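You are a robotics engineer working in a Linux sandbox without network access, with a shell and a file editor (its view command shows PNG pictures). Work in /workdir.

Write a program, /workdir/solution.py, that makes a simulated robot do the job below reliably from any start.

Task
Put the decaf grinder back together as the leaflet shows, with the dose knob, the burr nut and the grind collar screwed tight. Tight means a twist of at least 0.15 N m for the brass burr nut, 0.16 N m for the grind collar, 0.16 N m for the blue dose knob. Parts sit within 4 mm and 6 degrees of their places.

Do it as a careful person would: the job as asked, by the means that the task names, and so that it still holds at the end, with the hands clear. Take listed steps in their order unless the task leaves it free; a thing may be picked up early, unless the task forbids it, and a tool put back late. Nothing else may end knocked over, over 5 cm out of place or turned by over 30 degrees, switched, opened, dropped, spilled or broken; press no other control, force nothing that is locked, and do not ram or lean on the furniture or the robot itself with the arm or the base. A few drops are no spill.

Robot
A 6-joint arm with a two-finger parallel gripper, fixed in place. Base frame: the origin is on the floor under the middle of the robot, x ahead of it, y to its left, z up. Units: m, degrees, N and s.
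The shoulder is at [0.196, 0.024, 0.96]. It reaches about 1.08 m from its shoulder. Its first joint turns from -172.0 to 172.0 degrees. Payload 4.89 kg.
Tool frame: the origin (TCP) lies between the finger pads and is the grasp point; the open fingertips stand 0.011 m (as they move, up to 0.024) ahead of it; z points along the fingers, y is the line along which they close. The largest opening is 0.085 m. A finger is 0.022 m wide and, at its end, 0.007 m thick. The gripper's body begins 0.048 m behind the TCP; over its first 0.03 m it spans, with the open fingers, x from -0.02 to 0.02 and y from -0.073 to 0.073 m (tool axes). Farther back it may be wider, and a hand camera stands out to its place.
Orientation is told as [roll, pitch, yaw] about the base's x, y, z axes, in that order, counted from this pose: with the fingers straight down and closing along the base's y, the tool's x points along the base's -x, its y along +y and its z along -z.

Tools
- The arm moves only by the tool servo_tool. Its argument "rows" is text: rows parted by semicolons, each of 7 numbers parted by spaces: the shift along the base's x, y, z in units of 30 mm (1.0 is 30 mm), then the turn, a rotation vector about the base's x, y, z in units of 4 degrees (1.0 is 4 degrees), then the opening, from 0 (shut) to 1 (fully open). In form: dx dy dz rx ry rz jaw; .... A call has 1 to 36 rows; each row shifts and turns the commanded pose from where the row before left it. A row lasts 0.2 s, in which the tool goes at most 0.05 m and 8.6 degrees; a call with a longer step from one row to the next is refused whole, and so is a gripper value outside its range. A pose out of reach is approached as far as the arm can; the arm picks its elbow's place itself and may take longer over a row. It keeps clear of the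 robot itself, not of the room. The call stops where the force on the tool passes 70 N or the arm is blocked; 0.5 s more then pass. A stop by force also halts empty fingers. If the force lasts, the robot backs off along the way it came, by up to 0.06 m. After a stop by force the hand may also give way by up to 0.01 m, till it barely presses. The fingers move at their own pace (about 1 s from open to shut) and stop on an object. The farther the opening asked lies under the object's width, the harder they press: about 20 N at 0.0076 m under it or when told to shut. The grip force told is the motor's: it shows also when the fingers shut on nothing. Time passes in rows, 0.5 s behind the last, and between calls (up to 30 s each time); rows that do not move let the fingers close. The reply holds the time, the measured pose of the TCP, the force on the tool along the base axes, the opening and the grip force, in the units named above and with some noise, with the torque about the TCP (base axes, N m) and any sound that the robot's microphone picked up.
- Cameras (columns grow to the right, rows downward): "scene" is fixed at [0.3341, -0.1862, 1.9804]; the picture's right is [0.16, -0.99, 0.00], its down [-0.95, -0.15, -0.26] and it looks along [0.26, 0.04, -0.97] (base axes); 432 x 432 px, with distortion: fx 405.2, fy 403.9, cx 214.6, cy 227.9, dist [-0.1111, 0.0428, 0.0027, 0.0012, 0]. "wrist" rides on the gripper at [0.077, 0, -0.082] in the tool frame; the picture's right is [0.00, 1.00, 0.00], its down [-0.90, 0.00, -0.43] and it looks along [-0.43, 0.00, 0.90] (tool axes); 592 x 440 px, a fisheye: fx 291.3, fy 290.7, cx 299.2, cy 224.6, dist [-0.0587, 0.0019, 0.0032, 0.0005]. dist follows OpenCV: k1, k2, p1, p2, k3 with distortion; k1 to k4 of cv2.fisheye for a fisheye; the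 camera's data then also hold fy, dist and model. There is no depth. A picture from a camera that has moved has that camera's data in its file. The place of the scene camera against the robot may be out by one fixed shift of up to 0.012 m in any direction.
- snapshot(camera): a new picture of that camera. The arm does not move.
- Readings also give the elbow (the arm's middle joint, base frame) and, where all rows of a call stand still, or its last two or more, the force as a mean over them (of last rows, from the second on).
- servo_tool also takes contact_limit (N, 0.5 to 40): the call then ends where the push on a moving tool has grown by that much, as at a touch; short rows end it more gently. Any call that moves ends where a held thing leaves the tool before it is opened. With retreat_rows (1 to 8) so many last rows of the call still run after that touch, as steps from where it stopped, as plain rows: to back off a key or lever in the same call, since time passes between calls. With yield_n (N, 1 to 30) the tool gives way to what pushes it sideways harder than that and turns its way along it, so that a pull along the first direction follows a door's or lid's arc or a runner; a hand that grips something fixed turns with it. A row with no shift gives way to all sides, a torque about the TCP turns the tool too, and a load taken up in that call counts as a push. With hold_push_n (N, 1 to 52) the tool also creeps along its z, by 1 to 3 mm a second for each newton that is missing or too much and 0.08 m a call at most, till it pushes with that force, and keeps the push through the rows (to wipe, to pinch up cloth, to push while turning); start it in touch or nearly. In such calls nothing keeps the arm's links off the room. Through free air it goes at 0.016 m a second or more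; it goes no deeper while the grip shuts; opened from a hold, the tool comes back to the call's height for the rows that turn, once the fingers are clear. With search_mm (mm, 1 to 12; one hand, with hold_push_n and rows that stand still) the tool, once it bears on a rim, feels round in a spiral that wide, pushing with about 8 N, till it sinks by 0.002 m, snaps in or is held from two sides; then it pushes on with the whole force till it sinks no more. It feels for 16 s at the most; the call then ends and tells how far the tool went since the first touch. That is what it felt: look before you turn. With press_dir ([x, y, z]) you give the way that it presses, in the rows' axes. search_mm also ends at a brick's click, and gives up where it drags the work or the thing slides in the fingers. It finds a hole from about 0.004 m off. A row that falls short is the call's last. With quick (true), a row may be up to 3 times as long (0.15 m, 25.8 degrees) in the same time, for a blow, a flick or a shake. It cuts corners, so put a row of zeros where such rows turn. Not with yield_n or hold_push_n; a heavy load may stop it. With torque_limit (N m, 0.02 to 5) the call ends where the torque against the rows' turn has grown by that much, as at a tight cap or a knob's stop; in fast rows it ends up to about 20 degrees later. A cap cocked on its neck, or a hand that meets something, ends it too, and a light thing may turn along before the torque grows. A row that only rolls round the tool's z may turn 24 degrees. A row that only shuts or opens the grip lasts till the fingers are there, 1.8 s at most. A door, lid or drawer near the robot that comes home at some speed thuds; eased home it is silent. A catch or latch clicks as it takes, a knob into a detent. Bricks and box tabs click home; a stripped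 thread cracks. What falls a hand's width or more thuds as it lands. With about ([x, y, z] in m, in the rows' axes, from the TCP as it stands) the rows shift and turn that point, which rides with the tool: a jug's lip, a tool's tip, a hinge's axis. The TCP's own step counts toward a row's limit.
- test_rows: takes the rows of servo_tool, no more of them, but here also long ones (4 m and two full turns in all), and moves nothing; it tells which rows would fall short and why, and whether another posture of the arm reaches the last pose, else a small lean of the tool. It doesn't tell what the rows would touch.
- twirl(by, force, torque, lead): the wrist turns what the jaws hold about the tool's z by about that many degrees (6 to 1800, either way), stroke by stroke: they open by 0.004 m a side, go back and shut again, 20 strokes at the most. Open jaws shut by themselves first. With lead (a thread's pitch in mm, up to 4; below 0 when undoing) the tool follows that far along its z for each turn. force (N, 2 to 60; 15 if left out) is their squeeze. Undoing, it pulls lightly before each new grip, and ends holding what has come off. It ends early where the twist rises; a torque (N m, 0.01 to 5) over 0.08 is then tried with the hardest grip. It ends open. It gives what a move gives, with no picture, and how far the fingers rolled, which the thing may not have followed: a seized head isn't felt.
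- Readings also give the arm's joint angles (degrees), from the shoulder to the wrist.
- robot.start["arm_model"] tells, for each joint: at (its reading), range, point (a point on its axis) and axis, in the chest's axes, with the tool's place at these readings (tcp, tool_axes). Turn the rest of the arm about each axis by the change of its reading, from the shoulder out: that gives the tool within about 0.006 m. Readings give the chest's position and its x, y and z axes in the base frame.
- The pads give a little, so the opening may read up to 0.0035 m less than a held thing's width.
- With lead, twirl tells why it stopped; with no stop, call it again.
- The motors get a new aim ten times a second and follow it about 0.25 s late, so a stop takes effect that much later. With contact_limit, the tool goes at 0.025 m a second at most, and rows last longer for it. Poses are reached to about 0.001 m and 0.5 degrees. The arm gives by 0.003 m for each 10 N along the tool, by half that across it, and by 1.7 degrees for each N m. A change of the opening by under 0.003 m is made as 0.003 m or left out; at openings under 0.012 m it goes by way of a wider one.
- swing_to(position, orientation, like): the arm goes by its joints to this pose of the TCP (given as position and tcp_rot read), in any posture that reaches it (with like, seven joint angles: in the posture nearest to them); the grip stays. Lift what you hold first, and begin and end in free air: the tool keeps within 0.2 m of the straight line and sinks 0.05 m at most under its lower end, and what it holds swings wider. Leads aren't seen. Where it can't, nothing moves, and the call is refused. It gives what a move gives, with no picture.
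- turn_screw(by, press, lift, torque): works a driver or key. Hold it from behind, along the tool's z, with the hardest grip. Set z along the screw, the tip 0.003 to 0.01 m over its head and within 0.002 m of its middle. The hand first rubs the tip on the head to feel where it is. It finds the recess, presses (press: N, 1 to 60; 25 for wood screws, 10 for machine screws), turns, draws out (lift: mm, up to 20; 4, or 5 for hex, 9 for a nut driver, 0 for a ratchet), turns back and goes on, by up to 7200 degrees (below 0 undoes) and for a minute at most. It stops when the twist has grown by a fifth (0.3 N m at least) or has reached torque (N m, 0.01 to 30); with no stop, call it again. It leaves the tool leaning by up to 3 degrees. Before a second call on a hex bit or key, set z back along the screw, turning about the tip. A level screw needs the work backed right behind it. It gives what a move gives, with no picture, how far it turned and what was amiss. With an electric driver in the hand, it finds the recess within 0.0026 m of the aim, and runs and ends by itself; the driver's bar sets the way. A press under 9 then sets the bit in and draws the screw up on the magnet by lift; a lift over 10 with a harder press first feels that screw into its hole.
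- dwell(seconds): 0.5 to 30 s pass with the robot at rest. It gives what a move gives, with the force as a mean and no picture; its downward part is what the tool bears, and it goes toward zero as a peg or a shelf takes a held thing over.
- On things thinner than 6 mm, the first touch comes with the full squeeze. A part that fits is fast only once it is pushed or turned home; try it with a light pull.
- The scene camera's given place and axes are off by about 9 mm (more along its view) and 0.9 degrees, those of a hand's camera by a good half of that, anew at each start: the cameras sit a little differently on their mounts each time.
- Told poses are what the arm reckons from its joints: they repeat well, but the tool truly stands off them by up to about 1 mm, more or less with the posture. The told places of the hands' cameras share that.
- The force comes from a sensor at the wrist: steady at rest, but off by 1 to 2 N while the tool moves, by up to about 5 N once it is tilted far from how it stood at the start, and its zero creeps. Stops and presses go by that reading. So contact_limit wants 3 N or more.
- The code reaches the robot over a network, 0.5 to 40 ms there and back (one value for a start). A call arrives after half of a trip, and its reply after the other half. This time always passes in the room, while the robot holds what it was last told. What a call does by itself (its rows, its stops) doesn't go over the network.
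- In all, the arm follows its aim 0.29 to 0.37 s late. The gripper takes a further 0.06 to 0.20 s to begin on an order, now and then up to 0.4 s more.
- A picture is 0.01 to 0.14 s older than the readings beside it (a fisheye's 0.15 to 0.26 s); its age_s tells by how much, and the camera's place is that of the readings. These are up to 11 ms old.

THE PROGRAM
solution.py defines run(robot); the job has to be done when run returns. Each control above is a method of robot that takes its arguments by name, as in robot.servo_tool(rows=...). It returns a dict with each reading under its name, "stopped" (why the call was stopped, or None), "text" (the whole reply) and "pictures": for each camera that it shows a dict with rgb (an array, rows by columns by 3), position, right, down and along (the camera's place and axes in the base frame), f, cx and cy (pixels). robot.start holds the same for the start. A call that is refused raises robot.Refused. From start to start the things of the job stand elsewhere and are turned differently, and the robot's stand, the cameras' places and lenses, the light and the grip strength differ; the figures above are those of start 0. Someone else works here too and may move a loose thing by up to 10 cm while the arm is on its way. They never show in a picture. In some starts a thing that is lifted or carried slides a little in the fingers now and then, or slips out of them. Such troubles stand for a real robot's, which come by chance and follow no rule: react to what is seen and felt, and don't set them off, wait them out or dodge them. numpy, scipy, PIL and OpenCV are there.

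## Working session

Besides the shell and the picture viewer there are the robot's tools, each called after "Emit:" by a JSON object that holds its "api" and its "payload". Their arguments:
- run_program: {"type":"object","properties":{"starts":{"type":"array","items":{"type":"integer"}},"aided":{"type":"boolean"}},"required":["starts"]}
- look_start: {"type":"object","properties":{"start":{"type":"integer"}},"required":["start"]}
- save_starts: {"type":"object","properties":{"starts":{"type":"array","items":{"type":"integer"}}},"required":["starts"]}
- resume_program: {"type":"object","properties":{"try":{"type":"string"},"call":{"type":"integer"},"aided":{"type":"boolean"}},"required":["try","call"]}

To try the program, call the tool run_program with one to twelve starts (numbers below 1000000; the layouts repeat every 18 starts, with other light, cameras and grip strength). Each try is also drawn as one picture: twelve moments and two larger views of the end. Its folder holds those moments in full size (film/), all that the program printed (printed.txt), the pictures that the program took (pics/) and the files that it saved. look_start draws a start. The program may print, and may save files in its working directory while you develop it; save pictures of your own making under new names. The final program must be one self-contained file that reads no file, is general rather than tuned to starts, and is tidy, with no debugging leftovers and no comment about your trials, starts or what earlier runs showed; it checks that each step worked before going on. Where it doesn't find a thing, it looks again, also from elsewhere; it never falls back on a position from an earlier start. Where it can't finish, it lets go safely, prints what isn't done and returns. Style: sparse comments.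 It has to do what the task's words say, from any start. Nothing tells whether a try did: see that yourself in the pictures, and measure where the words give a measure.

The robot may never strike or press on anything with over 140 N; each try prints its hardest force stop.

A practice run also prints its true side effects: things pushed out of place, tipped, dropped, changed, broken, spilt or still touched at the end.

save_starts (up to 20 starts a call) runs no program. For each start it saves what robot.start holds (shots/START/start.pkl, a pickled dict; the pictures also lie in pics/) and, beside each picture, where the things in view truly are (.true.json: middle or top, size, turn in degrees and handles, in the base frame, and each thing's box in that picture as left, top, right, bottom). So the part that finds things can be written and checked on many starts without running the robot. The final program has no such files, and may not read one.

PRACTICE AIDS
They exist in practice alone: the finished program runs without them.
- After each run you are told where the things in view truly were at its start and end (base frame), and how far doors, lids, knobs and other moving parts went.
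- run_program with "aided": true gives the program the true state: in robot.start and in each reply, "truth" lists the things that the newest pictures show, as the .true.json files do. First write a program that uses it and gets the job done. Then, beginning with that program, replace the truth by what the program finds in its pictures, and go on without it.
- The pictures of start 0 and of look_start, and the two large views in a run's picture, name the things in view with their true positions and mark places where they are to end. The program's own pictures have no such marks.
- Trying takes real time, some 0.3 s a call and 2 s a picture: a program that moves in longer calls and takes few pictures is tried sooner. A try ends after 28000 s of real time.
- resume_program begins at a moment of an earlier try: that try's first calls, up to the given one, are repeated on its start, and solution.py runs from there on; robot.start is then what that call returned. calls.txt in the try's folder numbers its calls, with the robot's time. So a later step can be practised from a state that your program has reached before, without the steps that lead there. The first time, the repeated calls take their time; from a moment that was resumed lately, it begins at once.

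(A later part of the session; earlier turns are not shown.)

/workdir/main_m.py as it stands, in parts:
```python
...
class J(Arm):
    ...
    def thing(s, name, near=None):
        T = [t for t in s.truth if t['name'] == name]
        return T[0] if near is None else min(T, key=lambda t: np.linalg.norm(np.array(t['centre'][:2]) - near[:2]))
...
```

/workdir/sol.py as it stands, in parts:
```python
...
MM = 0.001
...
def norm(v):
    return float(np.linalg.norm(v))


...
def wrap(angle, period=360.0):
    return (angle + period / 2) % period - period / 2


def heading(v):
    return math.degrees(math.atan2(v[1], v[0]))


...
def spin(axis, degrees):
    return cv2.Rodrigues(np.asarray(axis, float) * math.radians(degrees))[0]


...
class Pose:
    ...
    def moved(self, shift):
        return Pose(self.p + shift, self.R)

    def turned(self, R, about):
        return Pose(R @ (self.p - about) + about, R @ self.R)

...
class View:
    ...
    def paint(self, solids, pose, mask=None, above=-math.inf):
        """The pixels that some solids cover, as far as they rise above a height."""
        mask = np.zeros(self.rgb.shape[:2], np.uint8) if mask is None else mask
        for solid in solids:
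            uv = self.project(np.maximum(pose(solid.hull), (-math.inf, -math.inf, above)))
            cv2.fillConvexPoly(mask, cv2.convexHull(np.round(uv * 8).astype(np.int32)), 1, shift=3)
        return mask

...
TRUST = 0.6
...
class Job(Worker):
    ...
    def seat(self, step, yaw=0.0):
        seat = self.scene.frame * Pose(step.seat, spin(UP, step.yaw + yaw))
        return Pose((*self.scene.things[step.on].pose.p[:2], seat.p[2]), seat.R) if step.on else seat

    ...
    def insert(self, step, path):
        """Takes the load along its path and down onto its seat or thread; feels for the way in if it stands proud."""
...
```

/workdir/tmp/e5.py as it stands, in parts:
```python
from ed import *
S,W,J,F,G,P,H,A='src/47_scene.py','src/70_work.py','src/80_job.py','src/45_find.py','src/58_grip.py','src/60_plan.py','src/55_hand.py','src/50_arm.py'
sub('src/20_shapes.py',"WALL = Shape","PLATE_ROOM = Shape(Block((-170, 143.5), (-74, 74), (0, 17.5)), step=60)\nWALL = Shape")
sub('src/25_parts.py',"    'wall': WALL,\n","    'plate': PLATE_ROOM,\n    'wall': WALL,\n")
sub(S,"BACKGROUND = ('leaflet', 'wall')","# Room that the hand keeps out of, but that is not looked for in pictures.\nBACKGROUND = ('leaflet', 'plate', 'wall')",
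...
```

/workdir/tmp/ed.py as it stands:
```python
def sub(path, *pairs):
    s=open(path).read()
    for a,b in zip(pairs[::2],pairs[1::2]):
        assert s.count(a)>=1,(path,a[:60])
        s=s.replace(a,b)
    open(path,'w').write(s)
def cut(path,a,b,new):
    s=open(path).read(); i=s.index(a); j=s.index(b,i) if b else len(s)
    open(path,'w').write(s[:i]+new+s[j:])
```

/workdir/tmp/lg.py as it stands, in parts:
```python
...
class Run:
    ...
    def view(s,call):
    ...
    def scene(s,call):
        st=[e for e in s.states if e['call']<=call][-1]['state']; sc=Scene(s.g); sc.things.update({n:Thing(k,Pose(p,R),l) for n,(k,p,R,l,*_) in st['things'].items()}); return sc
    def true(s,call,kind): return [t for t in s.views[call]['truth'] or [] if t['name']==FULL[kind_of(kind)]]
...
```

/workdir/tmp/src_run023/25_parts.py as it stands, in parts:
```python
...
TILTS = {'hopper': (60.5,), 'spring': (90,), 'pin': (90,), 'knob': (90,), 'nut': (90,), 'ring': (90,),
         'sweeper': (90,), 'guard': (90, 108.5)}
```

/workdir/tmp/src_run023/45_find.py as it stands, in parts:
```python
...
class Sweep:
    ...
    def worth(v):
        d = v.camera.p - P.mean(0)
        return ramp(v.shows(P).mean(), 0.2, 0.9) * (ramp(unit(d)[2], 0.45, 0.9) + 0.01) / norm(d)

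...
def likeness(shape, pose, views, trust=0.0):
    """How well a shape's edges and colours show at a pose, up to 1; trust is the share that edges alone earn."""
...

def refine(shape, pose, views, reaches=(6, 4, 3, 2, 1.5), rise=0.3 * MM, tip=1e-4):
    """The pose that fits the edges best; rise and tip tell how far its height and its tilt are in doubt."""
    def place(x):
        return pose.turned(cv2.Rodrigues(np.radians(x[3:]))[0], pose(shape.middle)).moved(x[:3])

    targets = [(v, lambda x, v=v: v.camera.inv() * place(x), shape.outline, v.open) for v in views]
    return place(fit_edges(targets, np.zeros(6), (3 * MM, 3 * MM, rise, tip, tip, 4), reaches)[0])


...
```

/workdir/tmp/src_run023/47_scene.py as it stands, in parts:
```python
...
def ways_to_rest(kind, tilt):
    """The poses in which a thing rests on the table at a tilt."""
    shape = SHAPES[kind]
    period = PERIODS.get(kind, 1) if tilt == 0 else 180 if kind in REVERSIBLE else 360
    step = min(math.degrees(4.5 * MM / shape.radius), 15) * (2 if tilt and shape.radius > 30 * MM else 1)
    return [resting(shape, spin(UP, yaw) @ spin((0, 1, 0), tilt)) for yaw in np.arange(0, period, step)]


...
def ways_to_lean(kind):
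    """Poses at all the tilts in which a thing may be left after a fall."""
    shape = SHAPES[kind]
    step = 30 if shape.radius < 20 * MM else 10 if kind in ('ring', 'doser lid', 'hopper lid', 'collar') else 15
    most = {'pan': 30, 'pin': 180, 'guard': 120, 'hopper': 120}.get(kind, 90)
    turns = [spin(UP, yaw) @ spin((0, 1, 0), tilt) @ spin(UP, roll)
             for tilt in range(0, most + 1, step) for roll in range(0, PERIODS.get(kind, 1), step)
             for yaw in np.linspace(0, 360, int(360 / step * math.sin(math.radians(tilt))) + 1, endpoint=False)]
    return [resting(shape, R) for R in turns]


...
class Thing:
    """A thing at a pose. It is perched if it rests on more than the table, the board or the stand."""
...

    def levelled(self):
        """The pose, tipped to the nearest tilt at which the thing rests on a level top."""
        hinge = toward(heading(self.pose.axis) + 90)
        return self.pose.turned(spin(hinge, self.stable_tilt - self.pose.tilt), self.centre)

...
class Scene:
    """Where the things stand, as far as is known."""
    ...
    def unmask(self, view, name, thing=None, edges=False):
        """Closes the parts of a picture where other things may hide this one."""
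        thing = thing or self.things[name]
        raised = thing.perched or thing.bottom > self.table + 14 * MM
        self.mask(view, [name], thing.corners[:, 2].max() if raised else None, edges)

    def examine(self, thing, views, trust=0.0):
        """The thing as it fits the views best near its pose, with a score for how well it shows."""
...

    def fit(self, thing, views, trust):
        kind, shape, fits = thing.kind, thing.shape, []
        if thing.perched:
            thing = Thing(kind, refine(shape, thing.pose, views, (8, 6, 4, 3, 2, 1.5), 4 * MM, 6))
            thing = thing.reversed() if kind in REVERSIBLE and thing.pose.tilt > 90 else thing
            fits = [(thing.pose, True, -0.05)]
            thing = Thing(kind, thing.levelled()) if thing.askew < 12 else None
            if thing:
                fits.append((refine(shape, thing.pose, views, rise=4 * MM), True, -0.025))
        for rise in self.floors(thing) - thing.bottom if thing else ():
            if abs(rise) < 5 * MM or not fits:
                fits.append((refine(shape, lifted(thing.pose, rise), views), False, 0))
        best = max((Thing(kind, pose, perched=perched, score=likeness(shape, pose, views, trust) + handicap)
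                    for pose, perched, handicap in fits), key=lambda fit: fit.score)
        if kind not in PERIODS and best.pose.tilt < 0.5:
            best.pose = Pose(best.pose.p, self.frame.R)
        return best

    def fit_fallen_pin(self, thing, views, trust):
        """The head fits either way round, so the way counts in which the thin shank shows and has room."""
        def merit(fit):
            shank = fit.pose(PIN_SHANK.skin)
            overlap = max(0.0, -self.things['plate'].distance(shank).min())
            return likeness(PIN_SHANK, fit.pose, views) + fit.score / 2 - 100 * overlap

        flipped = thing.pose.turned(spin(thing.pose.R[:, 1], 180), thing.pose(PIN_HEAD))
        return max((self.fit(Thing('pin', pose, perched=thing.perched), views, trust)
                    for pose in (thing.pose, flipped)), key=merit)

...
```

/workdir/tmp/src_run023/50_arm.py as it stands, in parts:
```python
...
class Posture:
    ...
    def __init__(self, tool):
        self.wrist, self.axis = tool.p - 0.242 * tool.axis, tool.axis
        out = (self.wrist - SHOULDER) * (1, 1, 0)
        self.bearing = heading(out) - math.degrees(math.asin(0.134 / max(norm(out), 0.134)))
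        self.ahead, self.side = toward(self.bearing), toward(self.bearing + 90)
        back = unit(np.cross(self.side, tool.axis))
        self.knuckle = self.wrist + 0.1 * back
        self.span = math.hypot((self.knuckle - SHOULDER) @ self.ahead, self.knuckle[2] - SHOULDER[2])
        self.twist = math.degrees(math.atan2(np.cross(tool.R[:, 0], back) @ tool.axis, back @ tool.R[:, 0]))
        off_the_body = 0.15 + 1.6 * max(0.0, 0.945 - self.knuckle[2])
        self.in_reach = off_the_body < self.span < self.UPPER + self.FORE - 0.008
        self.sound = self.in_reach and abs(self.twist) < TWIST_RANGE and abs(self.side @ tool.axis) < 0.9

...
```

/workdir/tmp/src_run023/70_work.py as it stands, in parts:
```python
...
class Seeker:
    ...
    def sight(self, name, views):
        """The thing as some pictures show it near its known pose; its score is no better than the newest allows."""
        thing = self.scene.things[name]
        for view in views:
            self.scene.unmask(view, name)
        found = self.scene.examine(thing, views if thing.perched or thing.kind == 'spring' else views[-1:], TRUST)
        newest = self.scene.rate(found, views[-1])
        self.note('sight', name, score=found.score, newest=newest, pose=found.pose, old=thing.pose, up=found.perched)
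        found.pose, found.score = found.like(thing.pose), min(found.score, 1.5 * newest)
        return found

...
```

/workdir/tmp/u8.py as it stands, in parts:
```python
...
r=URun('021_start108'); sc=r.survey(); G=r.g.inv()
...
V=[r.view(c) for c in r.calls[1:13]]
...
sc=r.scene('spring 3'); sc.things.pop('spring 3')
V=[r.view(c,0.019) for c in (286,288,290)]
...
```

```bash
cd /workdir && cat tmp/ed.py; python3 - <<'E'
import sys; sys.path.insert(0,'tmp')
from ed import *
sub('src/50_arm.py',"off_the_body = 0.15 + 1.6 * max(0.0, 0.945 - self.knuckle[2])","off_the_body = 0.15 + max(0.0, 1.0 - self.knuckle[2]) + max(0.0, abs(self.bearing) - 85) * 3 * MM")
sub('src/25_parts.py',"'sweeper': (90,),","'sweeper': (90, 180),")
sub('src/47_scene.py',"most = {'pan': 30, 'pin': 180, 'guard': 120, 'hopper': 120}","most = {'pan': 30, 'pin': 180, 'sweeper': 180, 'guard': 120, 'hopper': 120}")
sub('src/47_scene.py','''    def levelled(self):''','''    def tumbled(self):
        """The thing, turned over in the ways that look much alike from afar."""
        pose, poses = self.pose, []
        if self.kind == 'sweeper':
            poses = [pose.turned(spin(pose.R[:, 1], a), p) for a in range(45, 360, 45) for p in (pose.p, self.centre)]
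        elif self.kind in ('knob', 'nut'):
            ways = ways_to_rest(self.kind, 0) + ways_to_rest(self.kind, 90)
            poses = [way.moved(self.centre - way(self.shape.middle)) for way in ways]
        return [Thing(self.kind, k, perched=self.perched) for k in poses]

    def levelled(self):''')
sub('src/47_scene.py','''    def fit(self, thing, views, trust):''','''    def study(self, thing, views):
        """Like examine, for close pictures of a thing that is known to be there, though not surely how it lies."""
        found = self.examine(thing, views, TRUST)
        for _ in range(2 if found.score < 0.65 else 0):
            others = [self.examine(other, views, TRUST) for other in found.tumbled()]
            found = max([found, *others], key=lambda fit: fit.score + 0.05 * (fit is found))
        return found

    def fit(self, thing, views, trust):''')
sub('src/70_work.py',"found = self.scene.examine(thing, views if thing.perched or thing.kind == 'spring' else views[-1:], TRUST)","found = self.scene.study(thing, views if thing.perched or thing.kind == 'spring' else views[-1:])")
E
python3 build.py dev/log.py; cat > tmp/a4.py <<'E'
# replays sights of nut/knob/sweeper with Scene.study
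import sys,time; sys.path.insert(0,'tmp')
from lg import *
from multiprocessing import Pool
def one(d):
    out=[]
    try: r=Run(d)
    except Exception: return out
    prev=None
    for e in r.notes:
        if e['words'][0]=='sight' and e['words'][1] in('nut','knob','sweeper'):
            name=e['words'][1]; V=e['values']
            if V['score']<0.65:
                cs=[c for c in sorted(r.views) if c<=e['call']]
                up=prev['words'][0]=='search' or prev['values'].get('up',False) or V['up']
                vs=[r.view(c) for c in cs[-3 if up else -1:]]
                ts=[t for c in cs[-3:] for t in r.true(c,name)]
                if not ts: prev=e; continue
                t=ts[-1]; sc=r.scene(e['call']); sc.things[name]=Thing(name,Pose(*V['old']),perched=up)
                for v in vs: sc.unmask(v,name)
                t0=time.time(); a=sc.examine(sc.things[name],vs,TRUST); b=sc.study(sc.things[name],vs)
                f=lambda k:f"{k.score:.2f} tilt {k.pose.tilt:3.0f} d {norm(k.centre-t['centre'])*1000:4.1f}{' up' if k.perched else '   '}"
                out.append(f"{d[5:]} {e['call']:4} {name:7} true {t['tilt']:3} | {f(a)} | {f(b) if abs(b.score-a.score)>1e-9 else ''} {time.time()-t0:.0f}s")
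        prev=e
    return out
if __name__=='__main__':
    with Pool(4) as p:
        for o in p.map(one,sorted(glob.glob('keep/02[023]*')),1):
            for l in o: print(l)
E
python3 tmp/a4.py
```

```text
def sub(path, *pairs):
    s=open(path).read()
    for a,b in zip(pairs[::2],pairs[1::2]):
        assert s.count(a)>=1,(path,a[:60])
        s=s.replace(a,b)
    open(path,'w').write(s)
def cut(path,a,b,new):
    s=open(path).read(); i=s.index(a); j=s.index(b,i) if b else len(s)
    open(path,'w').write(s[:i]+new+s[j:])
022_start110  179 nut     true  17 | 0.48 tilt  90 d  1.9 up | 0.81 tilt   0 d  1.9 up 4s
022_start110  181 nut     true  17 | 0.38 tilt  89 d  3.0 up | 0.80 tilt   0 d  1.8 up 2s
022_start111  173 nut     true 167 | 0.64 tilt   0 d  2.5    |  1s
022_start112   68 sweeper true  13 | 0.18 tilt  90 d 22.3 up |  7s
022_start112   74 sweeper true  13 | 0.28 tilt  90 d  2.0 up | 0.69 tilt  15 d  0.8 up 6s
022_start112  112 sweeper true  13 | 0.36 tilt  25 d 16.3 up | 0.60 tilt   0 d  2.0 up 5s
022_start113   51 sweeper true  12 | 0.64 tilt  12 d  0.7 up |  4s
022_start113   70 sweeper true  11 | 0.65 tilt  11 d  0.8 up |  6s
022_start114   68 sweeper true 180 | 0.58 tilt   0 d  1.3    | 0.72 tilt 180 d  1.0    4s
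022_start114   70 sweeper true 180 | 0.58 tilt   0 d  1.0    | 0.69 tilt 180 d  1.1    1s
023_start116  160 sweeper true 180 | 0.40 tilt   0 d  2.1    | 0.50 tilt 180 d  2.2    5s
023_start116  163 sweeper true 180 | 0.44 tilt   0 d  2.6    |  1s
023_start117  143 sweeper true   0 | 0.25 tilt  78 d  7.8 up | 0.49 tilt   0 d  1.1 up 6s
023_start119  203 knob    true   0 | 0.00 tilt   0 d 65.6    | 0.08 tilt  90 d 66.0    1s
023_start119  207 knob    true   0 | 0.00 tilt   0 d 64.7    |  0s
023_start120  141 sweeper true 170 | 0.56 tilt   0 d  2.8    |  4s
023_start120  169 sweeper true 180 | 0.35 tilt   0 d  0.9    |  1s
023_start120  171 sweeper true 180 | 0.37 tilt   0 d  0.9    |  1s
023_start120  177 sweeper true 180 | 0.34 tilt   0 d  1.3    |  1s
023_start120  180 sweeper true 180 | 0.35 tilt   0 d  0.9    |  1s
023_start120  186 sweeper true 180 | 0.36 tilt   0 d  1.0    |  1s
023_start120  189 sweeper true 180 | 0.53 tilt   0 d  1.0    | 0.77 tilt 180 d  1.1    1s
023_start120  402 nut     true  90 | 0.42 tilt  14 d  2.1 up | 0.71 tilt  90 d  0.4    2s
023_start120  405 nut     true  90 | 0.47 tilt   8 d  2.3 up | 0.66 tilt  90 d  0.4    2s
023_start120  417 nut     true  90 | 0.43 tilt   6 d  2.9 up | 0.72 tilt  90 d  0.5    2s
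023_start120  420 nut     true  90 | 0.43 tilt   0 d  2.0 up | 0.68 tilt  90 d  0.4    2s
023_start120  428 nut     true  90 | 0.39 tilt   0 d  5.0    | 0.69 tilt  90 d  1.4    0s
023_start120  431 nut     true  90 | 0.35 tilt   0 d  5.4    | 0.45 tilt  90 d  2.8    0s
023_start120  465 nut     true  90 | 0.19 tilt  90 d 165.2 up |  2s
023_start120  467 nut     true  90 | 0.54 tilt   0 d  4.4    | 0.66 tilt  90 d  0.6    1s
023_start120  470 nut     true  90 | 0.42 tilt   0 d  5.3    | 0.73 tilt  90 d  0.6    0s
023_start120  477 nut     true  90 | 0.27 tilt   0 d  8.0    |  0s
023_start120  489 nut     true  90 | 0.17 tilt  68 d 186.7 up |  2s
023_start120  511 nut     true  90 | 0.18 tilt  88 d 167.0 up |  2s
023_start120  532 nut     true  90 | 0.37 tilt   0 d  6.1    | 0.66 tilt  90 d  0.4    1s
023_start120  548 nut     true  90 | 0.37 tilt   0 d  1.9 up | 0.49 tilt  84 d  0.9 up 2s
023_start120  590 nut     true  90 | 0.34 tilt   0 d  4.3 up | 0.58 tilt  90 d  0.7 up 1s
023_start120  624 nut     true  90 | 0.49 tilt   0 d  5.6    | 0.62 tilt  90 d  1.7    0s
023_start120  626 nut     true  90 | 0.49 tilt   0 d  5.3    | 0.80 tilt  90 d  1.6    0s
023_start120  656 nut     true  90 | 0.51 tilt   0 d  5.9    | 0.60 tilt  90 d  1.7    0s
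023_start120  658 nut     true  90 | 0.50 tilt   0 d  5.8    | 0.78 tilt  90 d  1.6    0s
023_start120  675 nut     true  90 | 0.42 tilt   0 d 30.3 up |  2s
023_start120  677 nut     true  90 | 0.42 tilt   0 d 33.4 up |  2s
023_start121  132 sweeper true 149 | 0.41 tilt  21 d 10.9 up | 0.62 tilt 151 d  1.0 up 5s
023_start121  135 sweeper true 149 | 0.45 tilt  16 d  9.9 up | 0.63 tilt 151 d  0.9 up 3s
023_start121  147 sweeper true 154 | 0.40 tilt  22 d 10.1 up | 0.62 tilt 153 d  1.6 up 2s
023_start121  150 sweeper true 154 | 0.43 tilt  21 d  9.8 up | 0.63 tilt 156 d  1.8 up 2s
023_start121  162 sweeper true 180 | 0.49 tilt  14 d 12.9 up | 0.67 tilt 180 d  1.9    2s
023_start121  165 sweeper true 180 | 0.53 tilt  13 d 12.4 up | 0.70 tilt 180 d  2.1    2s
023_start121  186 sweeper true 180 | 0.43 tilt  13 d  0.7 up | 0.67 tilt 180 d  1.9    2s
023_start121  189 sweeper true 180 | 0.44 tilt  15 d  3.6 up | 0.69 tilt 180 d  1.9    2s
023_start121  199 sweeper true 180 | 0.28 tilt  20 d  7.8 up | 0.66 tilt 180 d  1.7    2s
023_start121  211 sweeper true 180 | 0.43 tilt  13 d  1.4 up | 0.66 tilt 180 d  2.0    3s
023_start121  214 sweeper true 180 | 0.54 tilt  12 d  1.5 up | 0.70 tilt 180 d  2.0    2s
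023_start121  256 sweeper true 180 | 0.48 tilt  23 d 10.6 up | 0.66 tilt 180 d  1.9    2s
023_start121  259 sweeper true 180 | 0.51 tilt  24 d 12.0 up | 0.69 tilt 180 d  1.4    2s
023_start121  271 sweeper true 180 | 0.49 tilt  24 d 11.3 up | 0.66 tilt 180 d  2.0    2s
023_start121  274 sweeper true 180 | 0.57 tilt  15 d 12.4 up | 0.68 tilt 180 d  1.6    2s
023_start121  286 sweeper true 180 | 0.55 tilt   0 d 11.0 up | 0.68 tilt 180 d  1.9    2s
023_start121  288 sweeper true 180 | 0.60 tilt   0 d 11.1 up | 0.70 tilt 180 d  1.9    2s
023_start123  258 nut     true   0 | -0.02 tilt   0 d 74.8    |  0s
023_start123  262 nut     true   0 | 0.01 tilt   0 d 74.8    |  0s
```

```bash
cd /workdir && python3 tmp/a1.py 023_start116 sweeper 100 200 0.05 | cut -c1-180; python3 tmp/a1.py 023_start120 sweeper 115 207 0.05 | cut -c1-180
```

```text
101 ('sight', 'star') sc 0.56 c [-85, -89, 21] tilt 21 up 
104 ('sight', 'star') sc 0.56 c [-85, -89, 21] tilt 21 up 
107 ('gripped', 'star') c [-85, -89, 21] tilt 21 
110 ('hover', 'star') c [-160, -240, 33] tilt 0 
    111 {'contact_limit': 4} [-160, -237, 41] [0, -6, -89] [0.9, -0.3, 0.6] 22.1 stopped in row 7: the force on the tool changed by
115 ('sight', 'star') sc 0.71 c [-160, -240, 8] tilt 0 
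118 ('sight', 'star') sc 0.60 c [-160, -240, 8] tilt 0 
121 ('gripped', 'star') c [-160, -240, 8] tilt 0 
123 ('hover', 'star') c [-120, 0, 169] tilt 0 
    130 {'contact_limit': 4} [-120, 0, 134] [0, 0, -24] [0.0, 0.7, 0.7] 22.1 stopped in row 15: the force on the tool changed b
130 ('lowered', 'star') c [-120, 0, 103] tilt 0 
133 ('seen', 'star') sc 0.52 c [-119, 0, 103] tilt 0 
136 ('sight', 'sweeper') sc 0.82 c [-230, -5, 8] tilt 0 | true [-229, -5, 9] tilt 0 yaw 46.0
138 ('sight', 'sweeper') sc 0.82 c [-229, -5, 8] tilt 0 | true [-229, -5, 9] tilt 0 yaw 46.0
142 ('gripped', 'sweeper') c [-230, -5, 8] tilt 0 | true [-229, -5, 9] tilt 0 yaw 46.0
144 ('dropped', 'sweeper') c [36, 79, 56] tilt 30 | true [-229, -5, 9] tilt 0 yaw 46.0
154 ('search', 'sweeper') (np.float64(0.63), [34.0, 107.0, -0.0], 0)
160 ('sight', 'sweeper') sc 0.40 c [35, 106, 7] tilt 0 | true [35, 107, 9] tilt 180 yaw 49.0
163 ('sight', 'sweeper') sc 0.44 c [34, 105, 8] tilt 0 | true [35, 107, 9] tilt 180 yaw 49.0
167 ('gripped', 'sweeper') c [33, 105, 8] tilt 0 | true [35, 107, 9] tilt 180 yaw 49.0
169 ('hover', 'sweeper') c [-120, -1, 169] tilt 0 | true [-120, 1, 170] tilt 175 yaw 86.0
    176 {'contact_limit': 4} [-122, 5, 178] [0, -16, -75] [1.1, 0.2, -1.0] 21.5 stopped in row 5: the force on the tool changed by
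176 ('lowered', 'sweeper') c [-120, 0, 154] tilt 0 | true [-120, 1, 170] tilt 175 yaw 86.0
    177 {'hold_push_n': 8, 'search_mm': 4, 'press_dir': [0, 0, -1]} [-122, 3, 152] [1, -16, -76] [2.0, -0.5, 0.4] 21.5 stopped in row 2: it sank and bears again, or is h
177 ('searched', 'sweeper') c [-120, -2, 129] tilt 1 | true [-120, 1, 170] tilt 175 yaw 86.0
180 ('seen', 'sweeper') sc 0.34 c [-120, 0, 129] tilt 0 | true [-120, 0, 130] tilt 180 yaw 87.0
183 ('sight', 'knob') sc 0.88 c [-244, 62, 8] tilt 0 
185 ('sight', 'knob') sc 0.86 c [-244, 62, 8] tilt 0 
190 ('gripped', 'knob') c [-244, 61, 8] tilt 0 
192 ('hover', 'knob') c [-120, 1, 168] tilt 0 
    199 {'contact_limit': 4} [-120, 0, 172] [0, 0, -15] [0.3, -0.5, 0.8] 24.8 stopped in row 5: the force on the tool changed by
199 ('lowered', 'knob') c [-119, 0, 152] tilt 0 
117 ('sight', 'sweeper') sc 0.85 c [-210, -197, 8] tilt 0 | true [-210, -196, 8] tilt 0 yaw -34.0
119 ('sight', 'sweeper') sc 0.82 c [-210, -196, 8] tilt 0 | true [-210, -196, 8] tilt 0 yaw -34.0
123 ('gripped', 'sweeper') c [-210, -196, 8] tilt 0 | true [-210, -196, 8] tilt 0 yaw -34.0
125 ('dropped', 'sweeper') c [-141, 87, 81] tilt 20 | true [-210, -196, 8] tilt 0 yaw -34.0
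135 ('search', 'sweeper') (np.float64(0.62), [-123.0, 99.0, 0.0], 0)
141 ('sight', 'sweeper') sc 0.56 c [-124, 99, 8] tilt 0 | true [-123, 98, 10] tilt 170 yaw 6.0
144 ('sight', 'sweeper') sc 0.68 c [-123, 96, 8] tilt 0 | true [-123, 98, 10] tilt 170 yaw 6.0
148 ('gripped', 'sweeper') c [-125, 98, 8] tilt 0 | true [-124, 97, 10] tilt 169 yaw 27.0
150 ('hover', 'sweeper') c [-120, -1, 171] tilt 0 | true [-119, -1, 170] tilt 169 yaw 65.0
    152 {'contact_limit': 4} [-125, 6, 178] [0, 45, 90] [-0.7, -2.2, 0.6] 22.0 stopped in row 5: the force on the tool changed by
152 ('lowered', 'sweeper') c [-120, 0, 158] tilt 0 | true [-119, -1, 170] tilt 169 yaw 65.0
    153 {'hold_push_n': 8, 'search_mm': 4, 'press_dir': [0, 0, -1]} [-126, 8, 167] [1, 45, 90] [-0.3, -2.7, 0.5] 21.6 stopped in row 2: it sank and bears again, or is h
153 ('searched', 'sweeper') c [-120, 2, 147] tilt 0 | true [-119, -1, 170] tilt 169 yaw 65.0
155 ('hover', 'sweeper') c [-121, 2, 168] tilt 1 | true [-120, 1, 168] tilt 170 yaw 65.0
    157 {'contact_limit': 4} [-126, 6, 178] [0, 45, 90] [-0.7, -1.7, 0.5] 21.6 stopped in row 5: the force on the tool changed by
157 ('lowered', 'sweeper') c [-120, 0, 157] tilt 0 | true [-120, 1, 168] tilt 170 yaw 65.0
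    158 {'hold_push_n': 8, 'search_mm': 7, 'press_dir': [0, 0, -1]} [-127, 7, 167] [0, 46, 90] [-0.4, -2.2, 0.7] 21.6 stopped in row 2: it sank and bears again, or is h
158 ('searched', 'sweeper') c [-121, 1, 146] tilt 0 | true [-120, 1, 168] tilt 170 yaw 65.0
160 ('hover', 'sweeper') c [-122, 1, 168] tilt 0 | true [-120, 1, 168] tilt 170 yaw 66.0
164 ('hover', 'sweeper') c [-200, -199, 33] tilt 0 | true [-199, -201, 32] tilt 171 yaw 36.0
    165 {'contact_limit': 4} [-201, -192, 30] [0, 45, 60] [0.0, -2.3, 0.6] 22.0 stopped in row 7: the force on the tool changed by
169 ('sight', 'sweeper') sc 0.35 c [-199, -202, 8] tilt 0 | true [-199, -203, 8] tilt 180 yaw 36.0
171 ('sight', 'sweeper') sc 0.37 c [-199, -202, 8] tilt 0 | true [-199, -203, 8] tilt 180 yaw 36.0
    173 {'contact_limit': 5} [-199, -202, 39] [0, 0, -68] [0.2, -0.3, 0.8] 35.6 stopped in row 6: the force on the tool changed by
177 ('sight', 'sweeper') sc 0.34 c [-200, -202, 8] tilt 0 | true [-199, -202, 8] tilt 180 yaw 36.0
180 ('sight', 'sweeper') sc 0.35 c [-199, -202, 8] tilt 0 | true [-199, -202, 8] tilt 180 yaw 36.0
    182 {'contact_limit': 5} [-199, -202, 39] [0, 0, -39] [0.1, -0.2, 1.0] 35.6 stopped in row 6: the force on the tool changed by
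186 ('sight', 'sweeper') sc 0.36 c [-199, -202, 8] tilt 0 | true [-199, -202, 8] tilt 180 yaw 36.0
189 ('sight', 'sweeper') sc 0.53 c [-199, -203, 8] tilt 0 | true [-199, -202, 8] tilt 180 yaw 36.0
193 ('gripped', 'sweeper') c [-199, -203, 8] tilt 0 | true [-199, -203, 8] tilt 180 yaw 58.0
195 ('hover', 'sweeper') c [-120, 1, 169] tilt 0 | true [-120, 1, 169] tilt 180 yaw 76.0
    202 {'contact_limit': 4} [-120, 0, 166] [0, 0, -76] [1.0, -0.4, -0.3] 22.0 stopped in row 7: the force on the tool changed by
202 ('lowered', 'sweeper') c [-120, 0, 144] tilt 0 | true [-120, 1, 169] tilt 180 yaw 76.0
    203 {'hold_push_n': 8, 'search_mm': 4, 'press_dir': [0, 0, -1]} [-119, 1, 150] [0, 0, -76] [0.0, -0.4, 0.7] 22.0 stopped in row 2: it sank and bears again, or is h
203 ('searched', 'sweeper') c [-119, 1, 128] tilt 0 | true [-120, 1, 169] tilt 180 yaw 76.0
206 ('seen', 'sweeper') sc 0.27 c [-120, 1, 129] tilt 0 | true [-120, 1, 129] tilt 180 yaw 76.0
```

View /workdir/tmp/o.png

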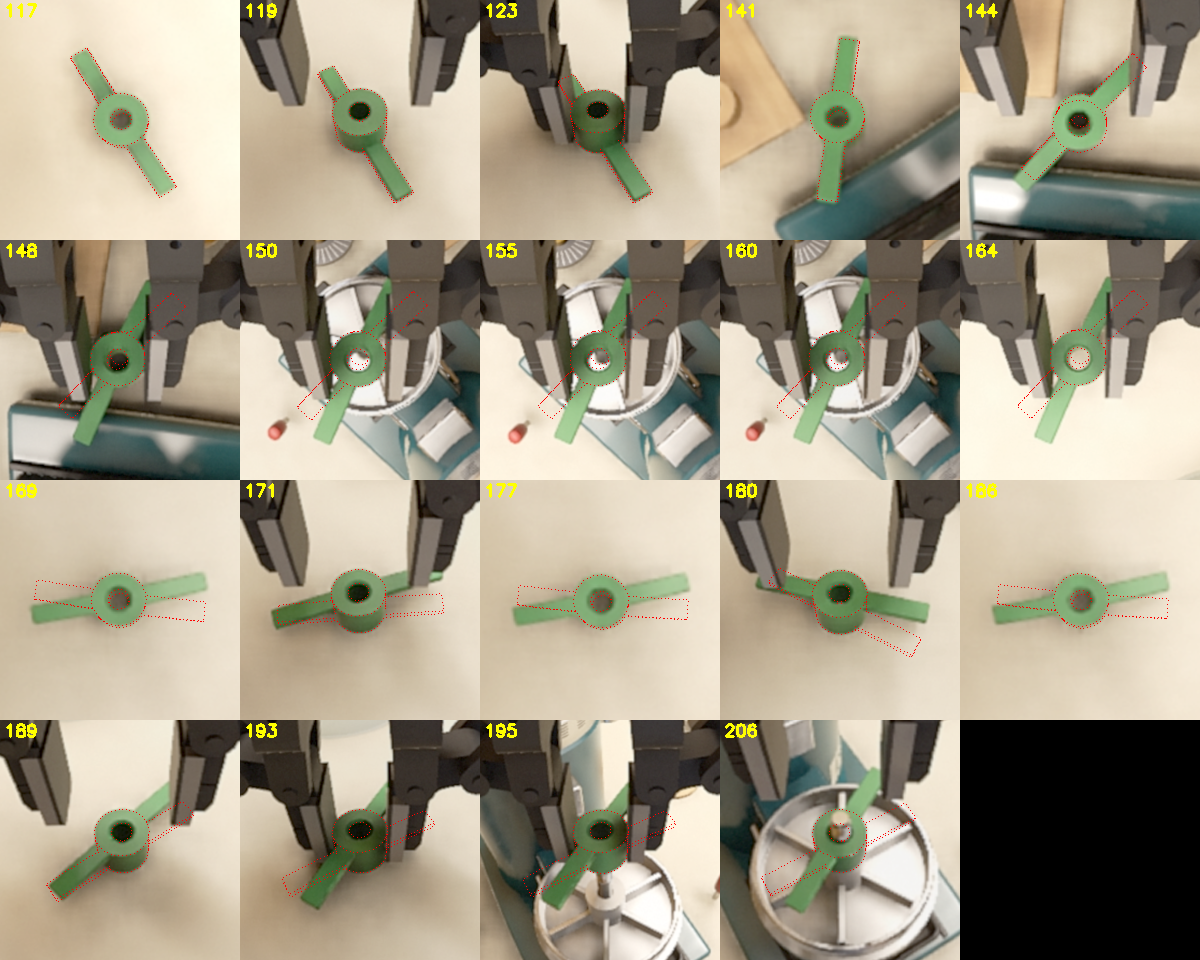

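```bash
cd /workdir
python3 - <<'E'
import sys; sys.path.insert(0,'tmp')
from ed import *
cut('src/47_scene.py','    def tumbled(self):','    def levelled(self):','''    def variants(self):
        """The thing, turned in the ways that look much alike from afar."""
        pose, poses = self.pose, []
        if self.kind == 'sweeper':
            rolls = [spin(pose.R[:, 1], angle) for angle in range(0, 360, 45)]
            poses = [pose.turned(R, pivot) for R in rolls[1:] for pivot in (pose.p, self.centre)]
            poses += [pose.turned(spin(pose.axis, a) @ R, self.centre) for R in rolls[::4] for a in (-24, -12, 12, 24)]
        elif self.kind in ('knob', 'nut'):
            ways = ways_to_rest(self.kind, 0) + ways_to_rest(self.kind, 90)
            poses = [way.moved(self.centre - way(self.shape.middle)) for way in ways]
        return [Thing(self.kind, k, perched=self.perched) for k in poses]

''')
cut('src/47_scene.py','    def study(self','    def fit(self, thing','''    def study(self, thing, views):
        """Like examine, for close pictures of a thing that is known to be there, though not surely how it lies."""
        found = self.examine(thing, views, TRUST)
        while 0.1 < found.score < 0.78 and found.variants():
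            fits = [found] + [self.examine(other, views, TRUST) for other in found.variants()]
            merits = [fit.score + overlap(fit.shape, fit.pose, views) for fit in fits]
            if max(merits) < merits[0] + 0.04:
                break
            found = fits[np.argmax(merits)]
        return found

''')
sub('src/45_find.py','def refine(shape','''def overlap(shape, pose, views):
    """How well a shape of one colour covers just the pixels of that colour around it, up to 1."""
    both, either = 0.0, 1.0
    for v in views:
        cover = v.paint(shape.solids, pose)
        around = cv2.dilate(cover, np.ones((41, 41), np.uint8)) * v.open > 0
        cover, tone = cover[around], v.tone(max(shape.tones))[around]
        both, either = both + (cover * tone).sum(), either + np.maximum(cover, tone).sum()
    return both / either


def refine(shape''')
E
python3 build.py dev/log.py; cat > tmp/a4.py <<'E'
# replays sights of nut/knob/sweeper with Scene.study
import sys,time; sys.path.insert(0,'tmp')
from lg import *
from multiprocessing import Pool
def one(d):
    out=[]
    try: r=Run(d)
    except Exception: return out
    prev=None
    for e in r.notes:
        if e['words'][0]=='sight' and e['words'][1] in('nut','knob','sweeper'):
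            name=e['words'][1]; V=e['values']
            if 0.1<V['score']<0.8:
                cs=[c for c in sorted(r.views) if c<=e['call']]
                up=prev['words'][0]=='search' or prev['values'].get('up',False) or V['up']
                vs=[r.view(c) for c in cs[-3 if up else -1:]]
                ts=[t for c in cs[-3:] for t in r.true(c,name)]
                if not ts: prev=e; continue
                t=ts[-1]; sc=r.scene(e['call']); sc.things[name]=Thing(name,Pose(*V['old']),perched=up)
                for v in vs: sc.unmask(v,name)
                t0=time.time(); a=sc.examine(sc.things[name],vs,TRUST); b=sc.study(sc.things[name],vs)
                if norm(a.centre-t['centre'])>0.025: prev=e; continue
                f=lambda k:f"{k.score:.2f} {overlap(k.shape,k.pose,vs):.2f} tilt {k.pose.tilt:3.0f} d {norm(k.centre-t['centre'])*1000:4.1f}{' up' if k.perched else '   '}"+(f" y {wrap(heading(k.pose.R[:,1])-t['yaw']-90,180):3.0f}" if name=='sweeper' else '')
                tt=t['tilt'] if name=='sweeper' else min(t['tilt'],180-t['tilt']); bt=b.pose.tilt if name=='sweeper' else min(b.pose.tilt,180-b.pose.tilt)
                bad=abs(tt-bt)>8 or norm(b.centre-t['centre'])>0.003
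                out.append((bad,abs(b.score-a.score)>1e-9,f"{d[5:]} {e['call']:4} {name:7} {len(vs)} true {t['tilt']:3} | {f(a)} | {f(b) if abs(b.score-a.score)>1e-9 else ''} {time.time()-t0:.0f}s"))
        prev=e
    return out
if __name__=='__main__':
    with Pool(4) as p: R=[l for o in p.map(one,sorted(glob.glob('keep/02[023]*')),1) for l in o]
    print(len(R),'changed',sum(l[1] for l in R),'bad',sum(l[0] for l in R))
    for l in R:
        if l[0] or (l[1] and 'sweeper' in l[2] and '121' not in l[2]): print('BAD' if l[0] else '   ',l[2])
E
python3 tmp/a4.py
```

```text
multiprocessing.pool.RemoteTraceback: 
"""
Traceback (most recent call last):
  File "/workdir/tmp/a4.py", line 15, in one
    up=prev['words'][0]=='search' or prev['values'].get('up',False) or V['up']
       ~~~~^^^^^^^^^
TypeError: 'NoneType' object is not subscriptable
"""

The above exception was the direct cause of the following exception:

Traceback (most recent call last):
  File "/workdir/tmp/a4.py", line 30, in <module>
    with Pool(4) as p: R=[l for o in p.map(one,sorted(glob.glob('keep/02[023]*')),1) for l in o]
                                     ~~~~~^^^^^^^^^^^^^^^^^^^^^^^^^^^^^^^^^^^^^^^^^^
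TypeError: 'NoneType' object is not subscriptable
```

```bash
cd /workdir && sed -i "s/    prev=None/    prev=dict(words=[''],values={})/" tmp/a4.py && python3 tmp/a4.py
```

```text
131 changed 49 bad 11
BAD 022_start110  179 nut     3 true  17 | 0.48 0.65 tilt  90 d  1.9 up | 0.81 0.68 tilt   0 d  1.9 up 2s
BAD 022_start110  181 nut     3 true  17 | 0.38 0.62 tilt  89 d  3.0 up | 0.80 0.71 tilt   0 d  1.8 up 1s
BAD 022_start111  155 nut     3 true 166 | 0.68 0.41 tilt   0 d  3.3    |  1s
BAD 022_start111  171 nut     3 true 167 | 0.70 0.41 tilt   0 d  2.5    |  1s
BAD 022_start111  173 nut     1 true 167 | 0.64 0.65 tilt   0 d  2.5    |  0s
BAD 022_start112   68 sweeper 3 true  13 | 0.18 0.24 tilt  90 d 22.3 up y -88 | 0.31 0.25 tilt  90 d 21.1 up y -89 11s
    022_start112   74 sweeper 3 true  13 | 0.28 0.51 tilt  90 d  2.0 up y -90 | 0.69 0.79 tilt  14 d  0.8 up y  90 8s
    022_start112  112 sweeper 3 true  13 | 0.36 0.41 tilt  25 d 16.3 up y -89 | 0.69 0.75 tilt  15 d  0.8 up y  90 21s
    022_start114   68 sweeper 3 true 180 | 0.58 0.76 tilt   0 d  1.3    y  90 | 0.72 0.84 tilt 180 d  1.0    y  90 6s
    022_start114   70 sweeper 1 true 180 | 0.58 0.55 tilt   0 d  1.0    y  81 | 0.70 0.84 tilt 180 d  1.1    y -89 2s
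    023_start116  160 sweeper 3 true 180 | 0.40 0.52 tilt   0 d  2.1    y -87 | 0.51 0.64 tilt 180 d  2.1    y  90 6s
BAD 023_start116  163 sweeper 1 true 180 | 0.44 0.65 tilt   0 d  2.6    y -84 |  1s
    023_start117  143 sweeper 3 true   0 | 0.25 0.42 tilt  78 d  7.8 up y  79 | 0.69 0.90 tilt   0 d  1.2 up y -90 14s
BAD 023_start119  186 knob    3 true  13 | 0.71 0.57 tilt   0 d  2.6 up |  2s
BAD 023_start120  141 sweeper 3 true 170 | 0.56 0.62 tilt   0 d  2.8    y  89 | 0.56 0.77 tilt 180 d  2.4    y -90 6s
BAD 023_start120  144 sweeper 1 true 170 | 0.68 0.88 tilt   0 d  3.0    y -89 |  1s
    023_start120  169 sweeper 1 true 180 | 0.35 0.37 tilt   0 d  0.9    y  71 | 0.77 0.83 tilt 180 d  0.9    y -90 2s
    023_start120  171 sweeper 1 true 180 | 0.37 0.61 tilt   0 d  0.9    y  76 | 0.72 0.89 tilt 180 d  0.9    y -88 2s
    023_start120  177 sweeper 1 true 180 | 0.34 0.40 tilt   0 d  1.3    y  73 | 0.78 0.84 tilt 180 d  1.1    y -90 2s
    023_start120  180 sweeper 1 true 180 | 0.35 0.52 tilt   0 d  0.9    y  74 | 0.74 0.89 tilt 180 d  1.0    y  89 1s
    023_start120  186 sweeper 1 true 180 | 0.36 0.41 tilt   0 d  1.0    y  74 | 0.78 0.83 tilt 180 d  0.9    y -90 0s
    023_start120  189 sweeper 1 true 180 | 0.53 0.69 tilt   0 d  1.0    y  80 | 0.77 0.90 tilt 180 d  1.1    y  90 1s
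BAD 023_start121  318 knob    3 true  15 | 0.74 0.55 tilt  26 d  1.6 up |  1s
```

```bash
cd /workdir && python3 - <<'E'
import sys; sys.path.insert(0,'tmp')
from ed import *
cut('src/47_scene.py','    def study(self','    def fit(self, thing','''    def reconsider(self, thing, views):
        """The thing, turned another way if that fits some close pictures of it clearly better."""
        while 0.1 < thing.score < 0.78 and thing.variants():
            fits = [thing] + [self.examine(other, views, TRUST) for other in thing.variants()]
            merits = [merit(fit.shape, fit.pose, views) - 0.04 * fit.perched for fit in fits]
            if max(merits) < merits[0] + 0.05:
                break
            thing = fits[np.argmax(merits)]
        return thing

''')
sub('src/47_scene.py','def merit(fit):','def worth(fit):','key=merit)','key=worth)')
cut('src/45_find.py','def overlap(','def refine(shape','''def merit(shape, pose, views):
    """The likeness of a shape of one colour, plus how well it covers just the pixels of that colour around it."""
    both, either = 0.0, 1.0
    for v in views:
        cover = v.paint(shape.solids, pose)
        around = cv2.dilate(cover, np.ones((41, 41), np.uint8)) * v.open > 0
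        cover, tone = cover[around], v.tone(max(shape.tones))[around]
        both, either = both + (cover * tone).sum(), either + np.maximum(cover, tone).sum()
    return likeness(shape, pose, views, TRUST) + both / either


''')
sub('src/70_work.py',"found = self.scene.study(thing, views if thing.perched or thing.kind == 'spring' else views[-1:])","""found = self.scene.examine(thing, views if thing.perched or thing.kind == 'spring' else views[-1:], TRUST)
        found = self.scene.reconsider(found, views)""")
s=open('tmp/a4.py').read().replace("b=sc.study(sc.things[name],vs)","b=sc.reconsider(a,vs)").replace("{overlap(k.shape,k.pose,vs):.2f}","{merit(k.shape,k.pose,vs):.2f}").replace("vs=[r.view(c) for c in cs[-3 if up else -1:]]","first=prev['words'][0]!='sight' or e['call']-prev['call']>4; n0=(3 if up else 1) if first else n0; vs=[r.view(c) for c in cs[-n0-(not first):]]").replace("a=sc.examine(sc.things[name],vs,TRUST)","a=sc.examine(sc.things[name],vs if up else vs[-1:],TRUST)").replace("    prev=dict","    n0=1; prev=dict")
open('tmp/a4.py','w').write(s)
E
python3 build.py dev/log.py; python3 tmp/a4.py | grep -v "^    0"
cat > tmp/a5.py <<'E'
# seated sweeper: merit of the seat against its variants
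import sys,time; sys.path.insert(0,'tmp')
from lg import *
for d in sorted(glob.glob('keep/02[03]*')):
    try: r=Run(d)
    except Exception: continue
    for e in r.notes:
        if e['words'][:2]==('seen','sweeper'):
            V=e['values']; v=r.view(e['call']); seat=Pose(*V['old']); sc=r.scene(e['call']); th=Thing('sweeper',seat); sc.unmask(v,'sweeper',th)
            ps=[refine(th.shape,k.pose,[v]) for k in [th]+th.variants()]; m=[merit(th.shape,p,[v]) for p in ps]
            far=[i for i,p in enumerate(ps) if p.tilt>5 or abs(wrap(p.yaw-seat.yaw,180))>4.5]; i=max(far,key=lambda i:m[i]); t=r.true(e['call'],'sweeper')
            print(d,f"{V['score']:.2f} seat {m[0]:.2f} other {m[i]:.2f} tilt {ps[i].tilt:.0f}",t and t[0]['tilt'])
E
python3 tmp/a5.py
```

```text
131 changed 51 bad 10
BAD 022_start110  179 nut     3 true  17 | 0.48 1.15 tilt  90 d  1.9 up | 0.81 1.52 tilt   0 d  1.9 up 2s
BAD 022_start110  181 nut     3 true  17 | 0.38 1.05 tilt  89 d  3.0 up | 0.80 1.39 tilt   0 d  1.8 up 2s
BAD 022_start111  155 nut     3 true 166 | 0.68 1.09 tilt   0 d  3.3    |  2s
BAD 022_start111  171 nut     3 true 167 | 0.70 1.11 tilt   0 d  2.5    |  1s
BAD 022_start111  173 nut     1 true 167 | 0.64 1.29 tilt   0 d  2.5    |  0s
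BAD 022_start112   68 sweeper 3 true  13 | 0.18 0.44 tilt  90 d 22.3 up y -88 | 0.31 0.59 tilt  90 d 21.1 up y -89 13s
BAD 023_start119  186 knob    3 true  13 | 0.71 1.31 tilt   0 d  2.6 up |  2s
BAD 023_start120  141 sweeper 3 true 170 | 0.56 1.17 tilt   0 d  2.8    y  89 | 0.56 1.34 tilt 180 d  2.4    y -90 8s
BAD 023_start120  144 sweeper 4 true 170 | 0.68 1.28 tilt   0 d  3.0    y -89 | 0.62 1.47 tilt 180 d  2.3    y -89 9s
BAD 023_start121  318 knob    3 true  15 | 0.74 1.35 tilt  26 d  1.6 up |  1s
keep/020_start88 0.63 seat 1.29 other 1.19 tilt 180 0
keep/020_start89 0.61 seat 1.37 other 1.22 tilt 0 0
keep/020_start90 0.60 seat 1.24 other 1.06 tilt 180 0
keep/020_start91 0.61 seat 1.34 other 1.19 tilt 180 0
keep/020_start93 0.66 seat 1.44 other 1.22 tilt 135 0
keep/020_start94 0.66 seat 1.42 other 1.22 tilt 180 0
keep/020_start95 0.64 seat 1.44 other 1.23 tilt 135 0
keep/020_start96 0.62 seat 1.45 other 1.16 tilt 180 0
keep/020_start97 0.63 seat 1.40 other 1.27 tilt 135 0
keep/020_start98 0.67 seat 1.46 other 1.33 tilt 135 0
keep/020_start99 0.68 seat 1.49 other 1.18 tilt 135 0
keep/023_start116 0.34 seat 0.87 other 1.30 tilt 180 180
keep/023_start117 0.66 seat 1.51 other 1.05 tilt 90 0
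keep/023_start118 0.57 seat 1.39 other 1.11 tilt 0 0
keep/023_start119 0.69 seat 1.53 other 1.20 tilt 135 0
keep/023_start120 0.27 seat 0.61 other 1.43 tilt 180 180
keep/023_start122 0.59 seat 1.44 other 1.25 tilt 135 0
keep/023_start123 0.67 seat 1.48 other 1.27 tilt 135 0
```

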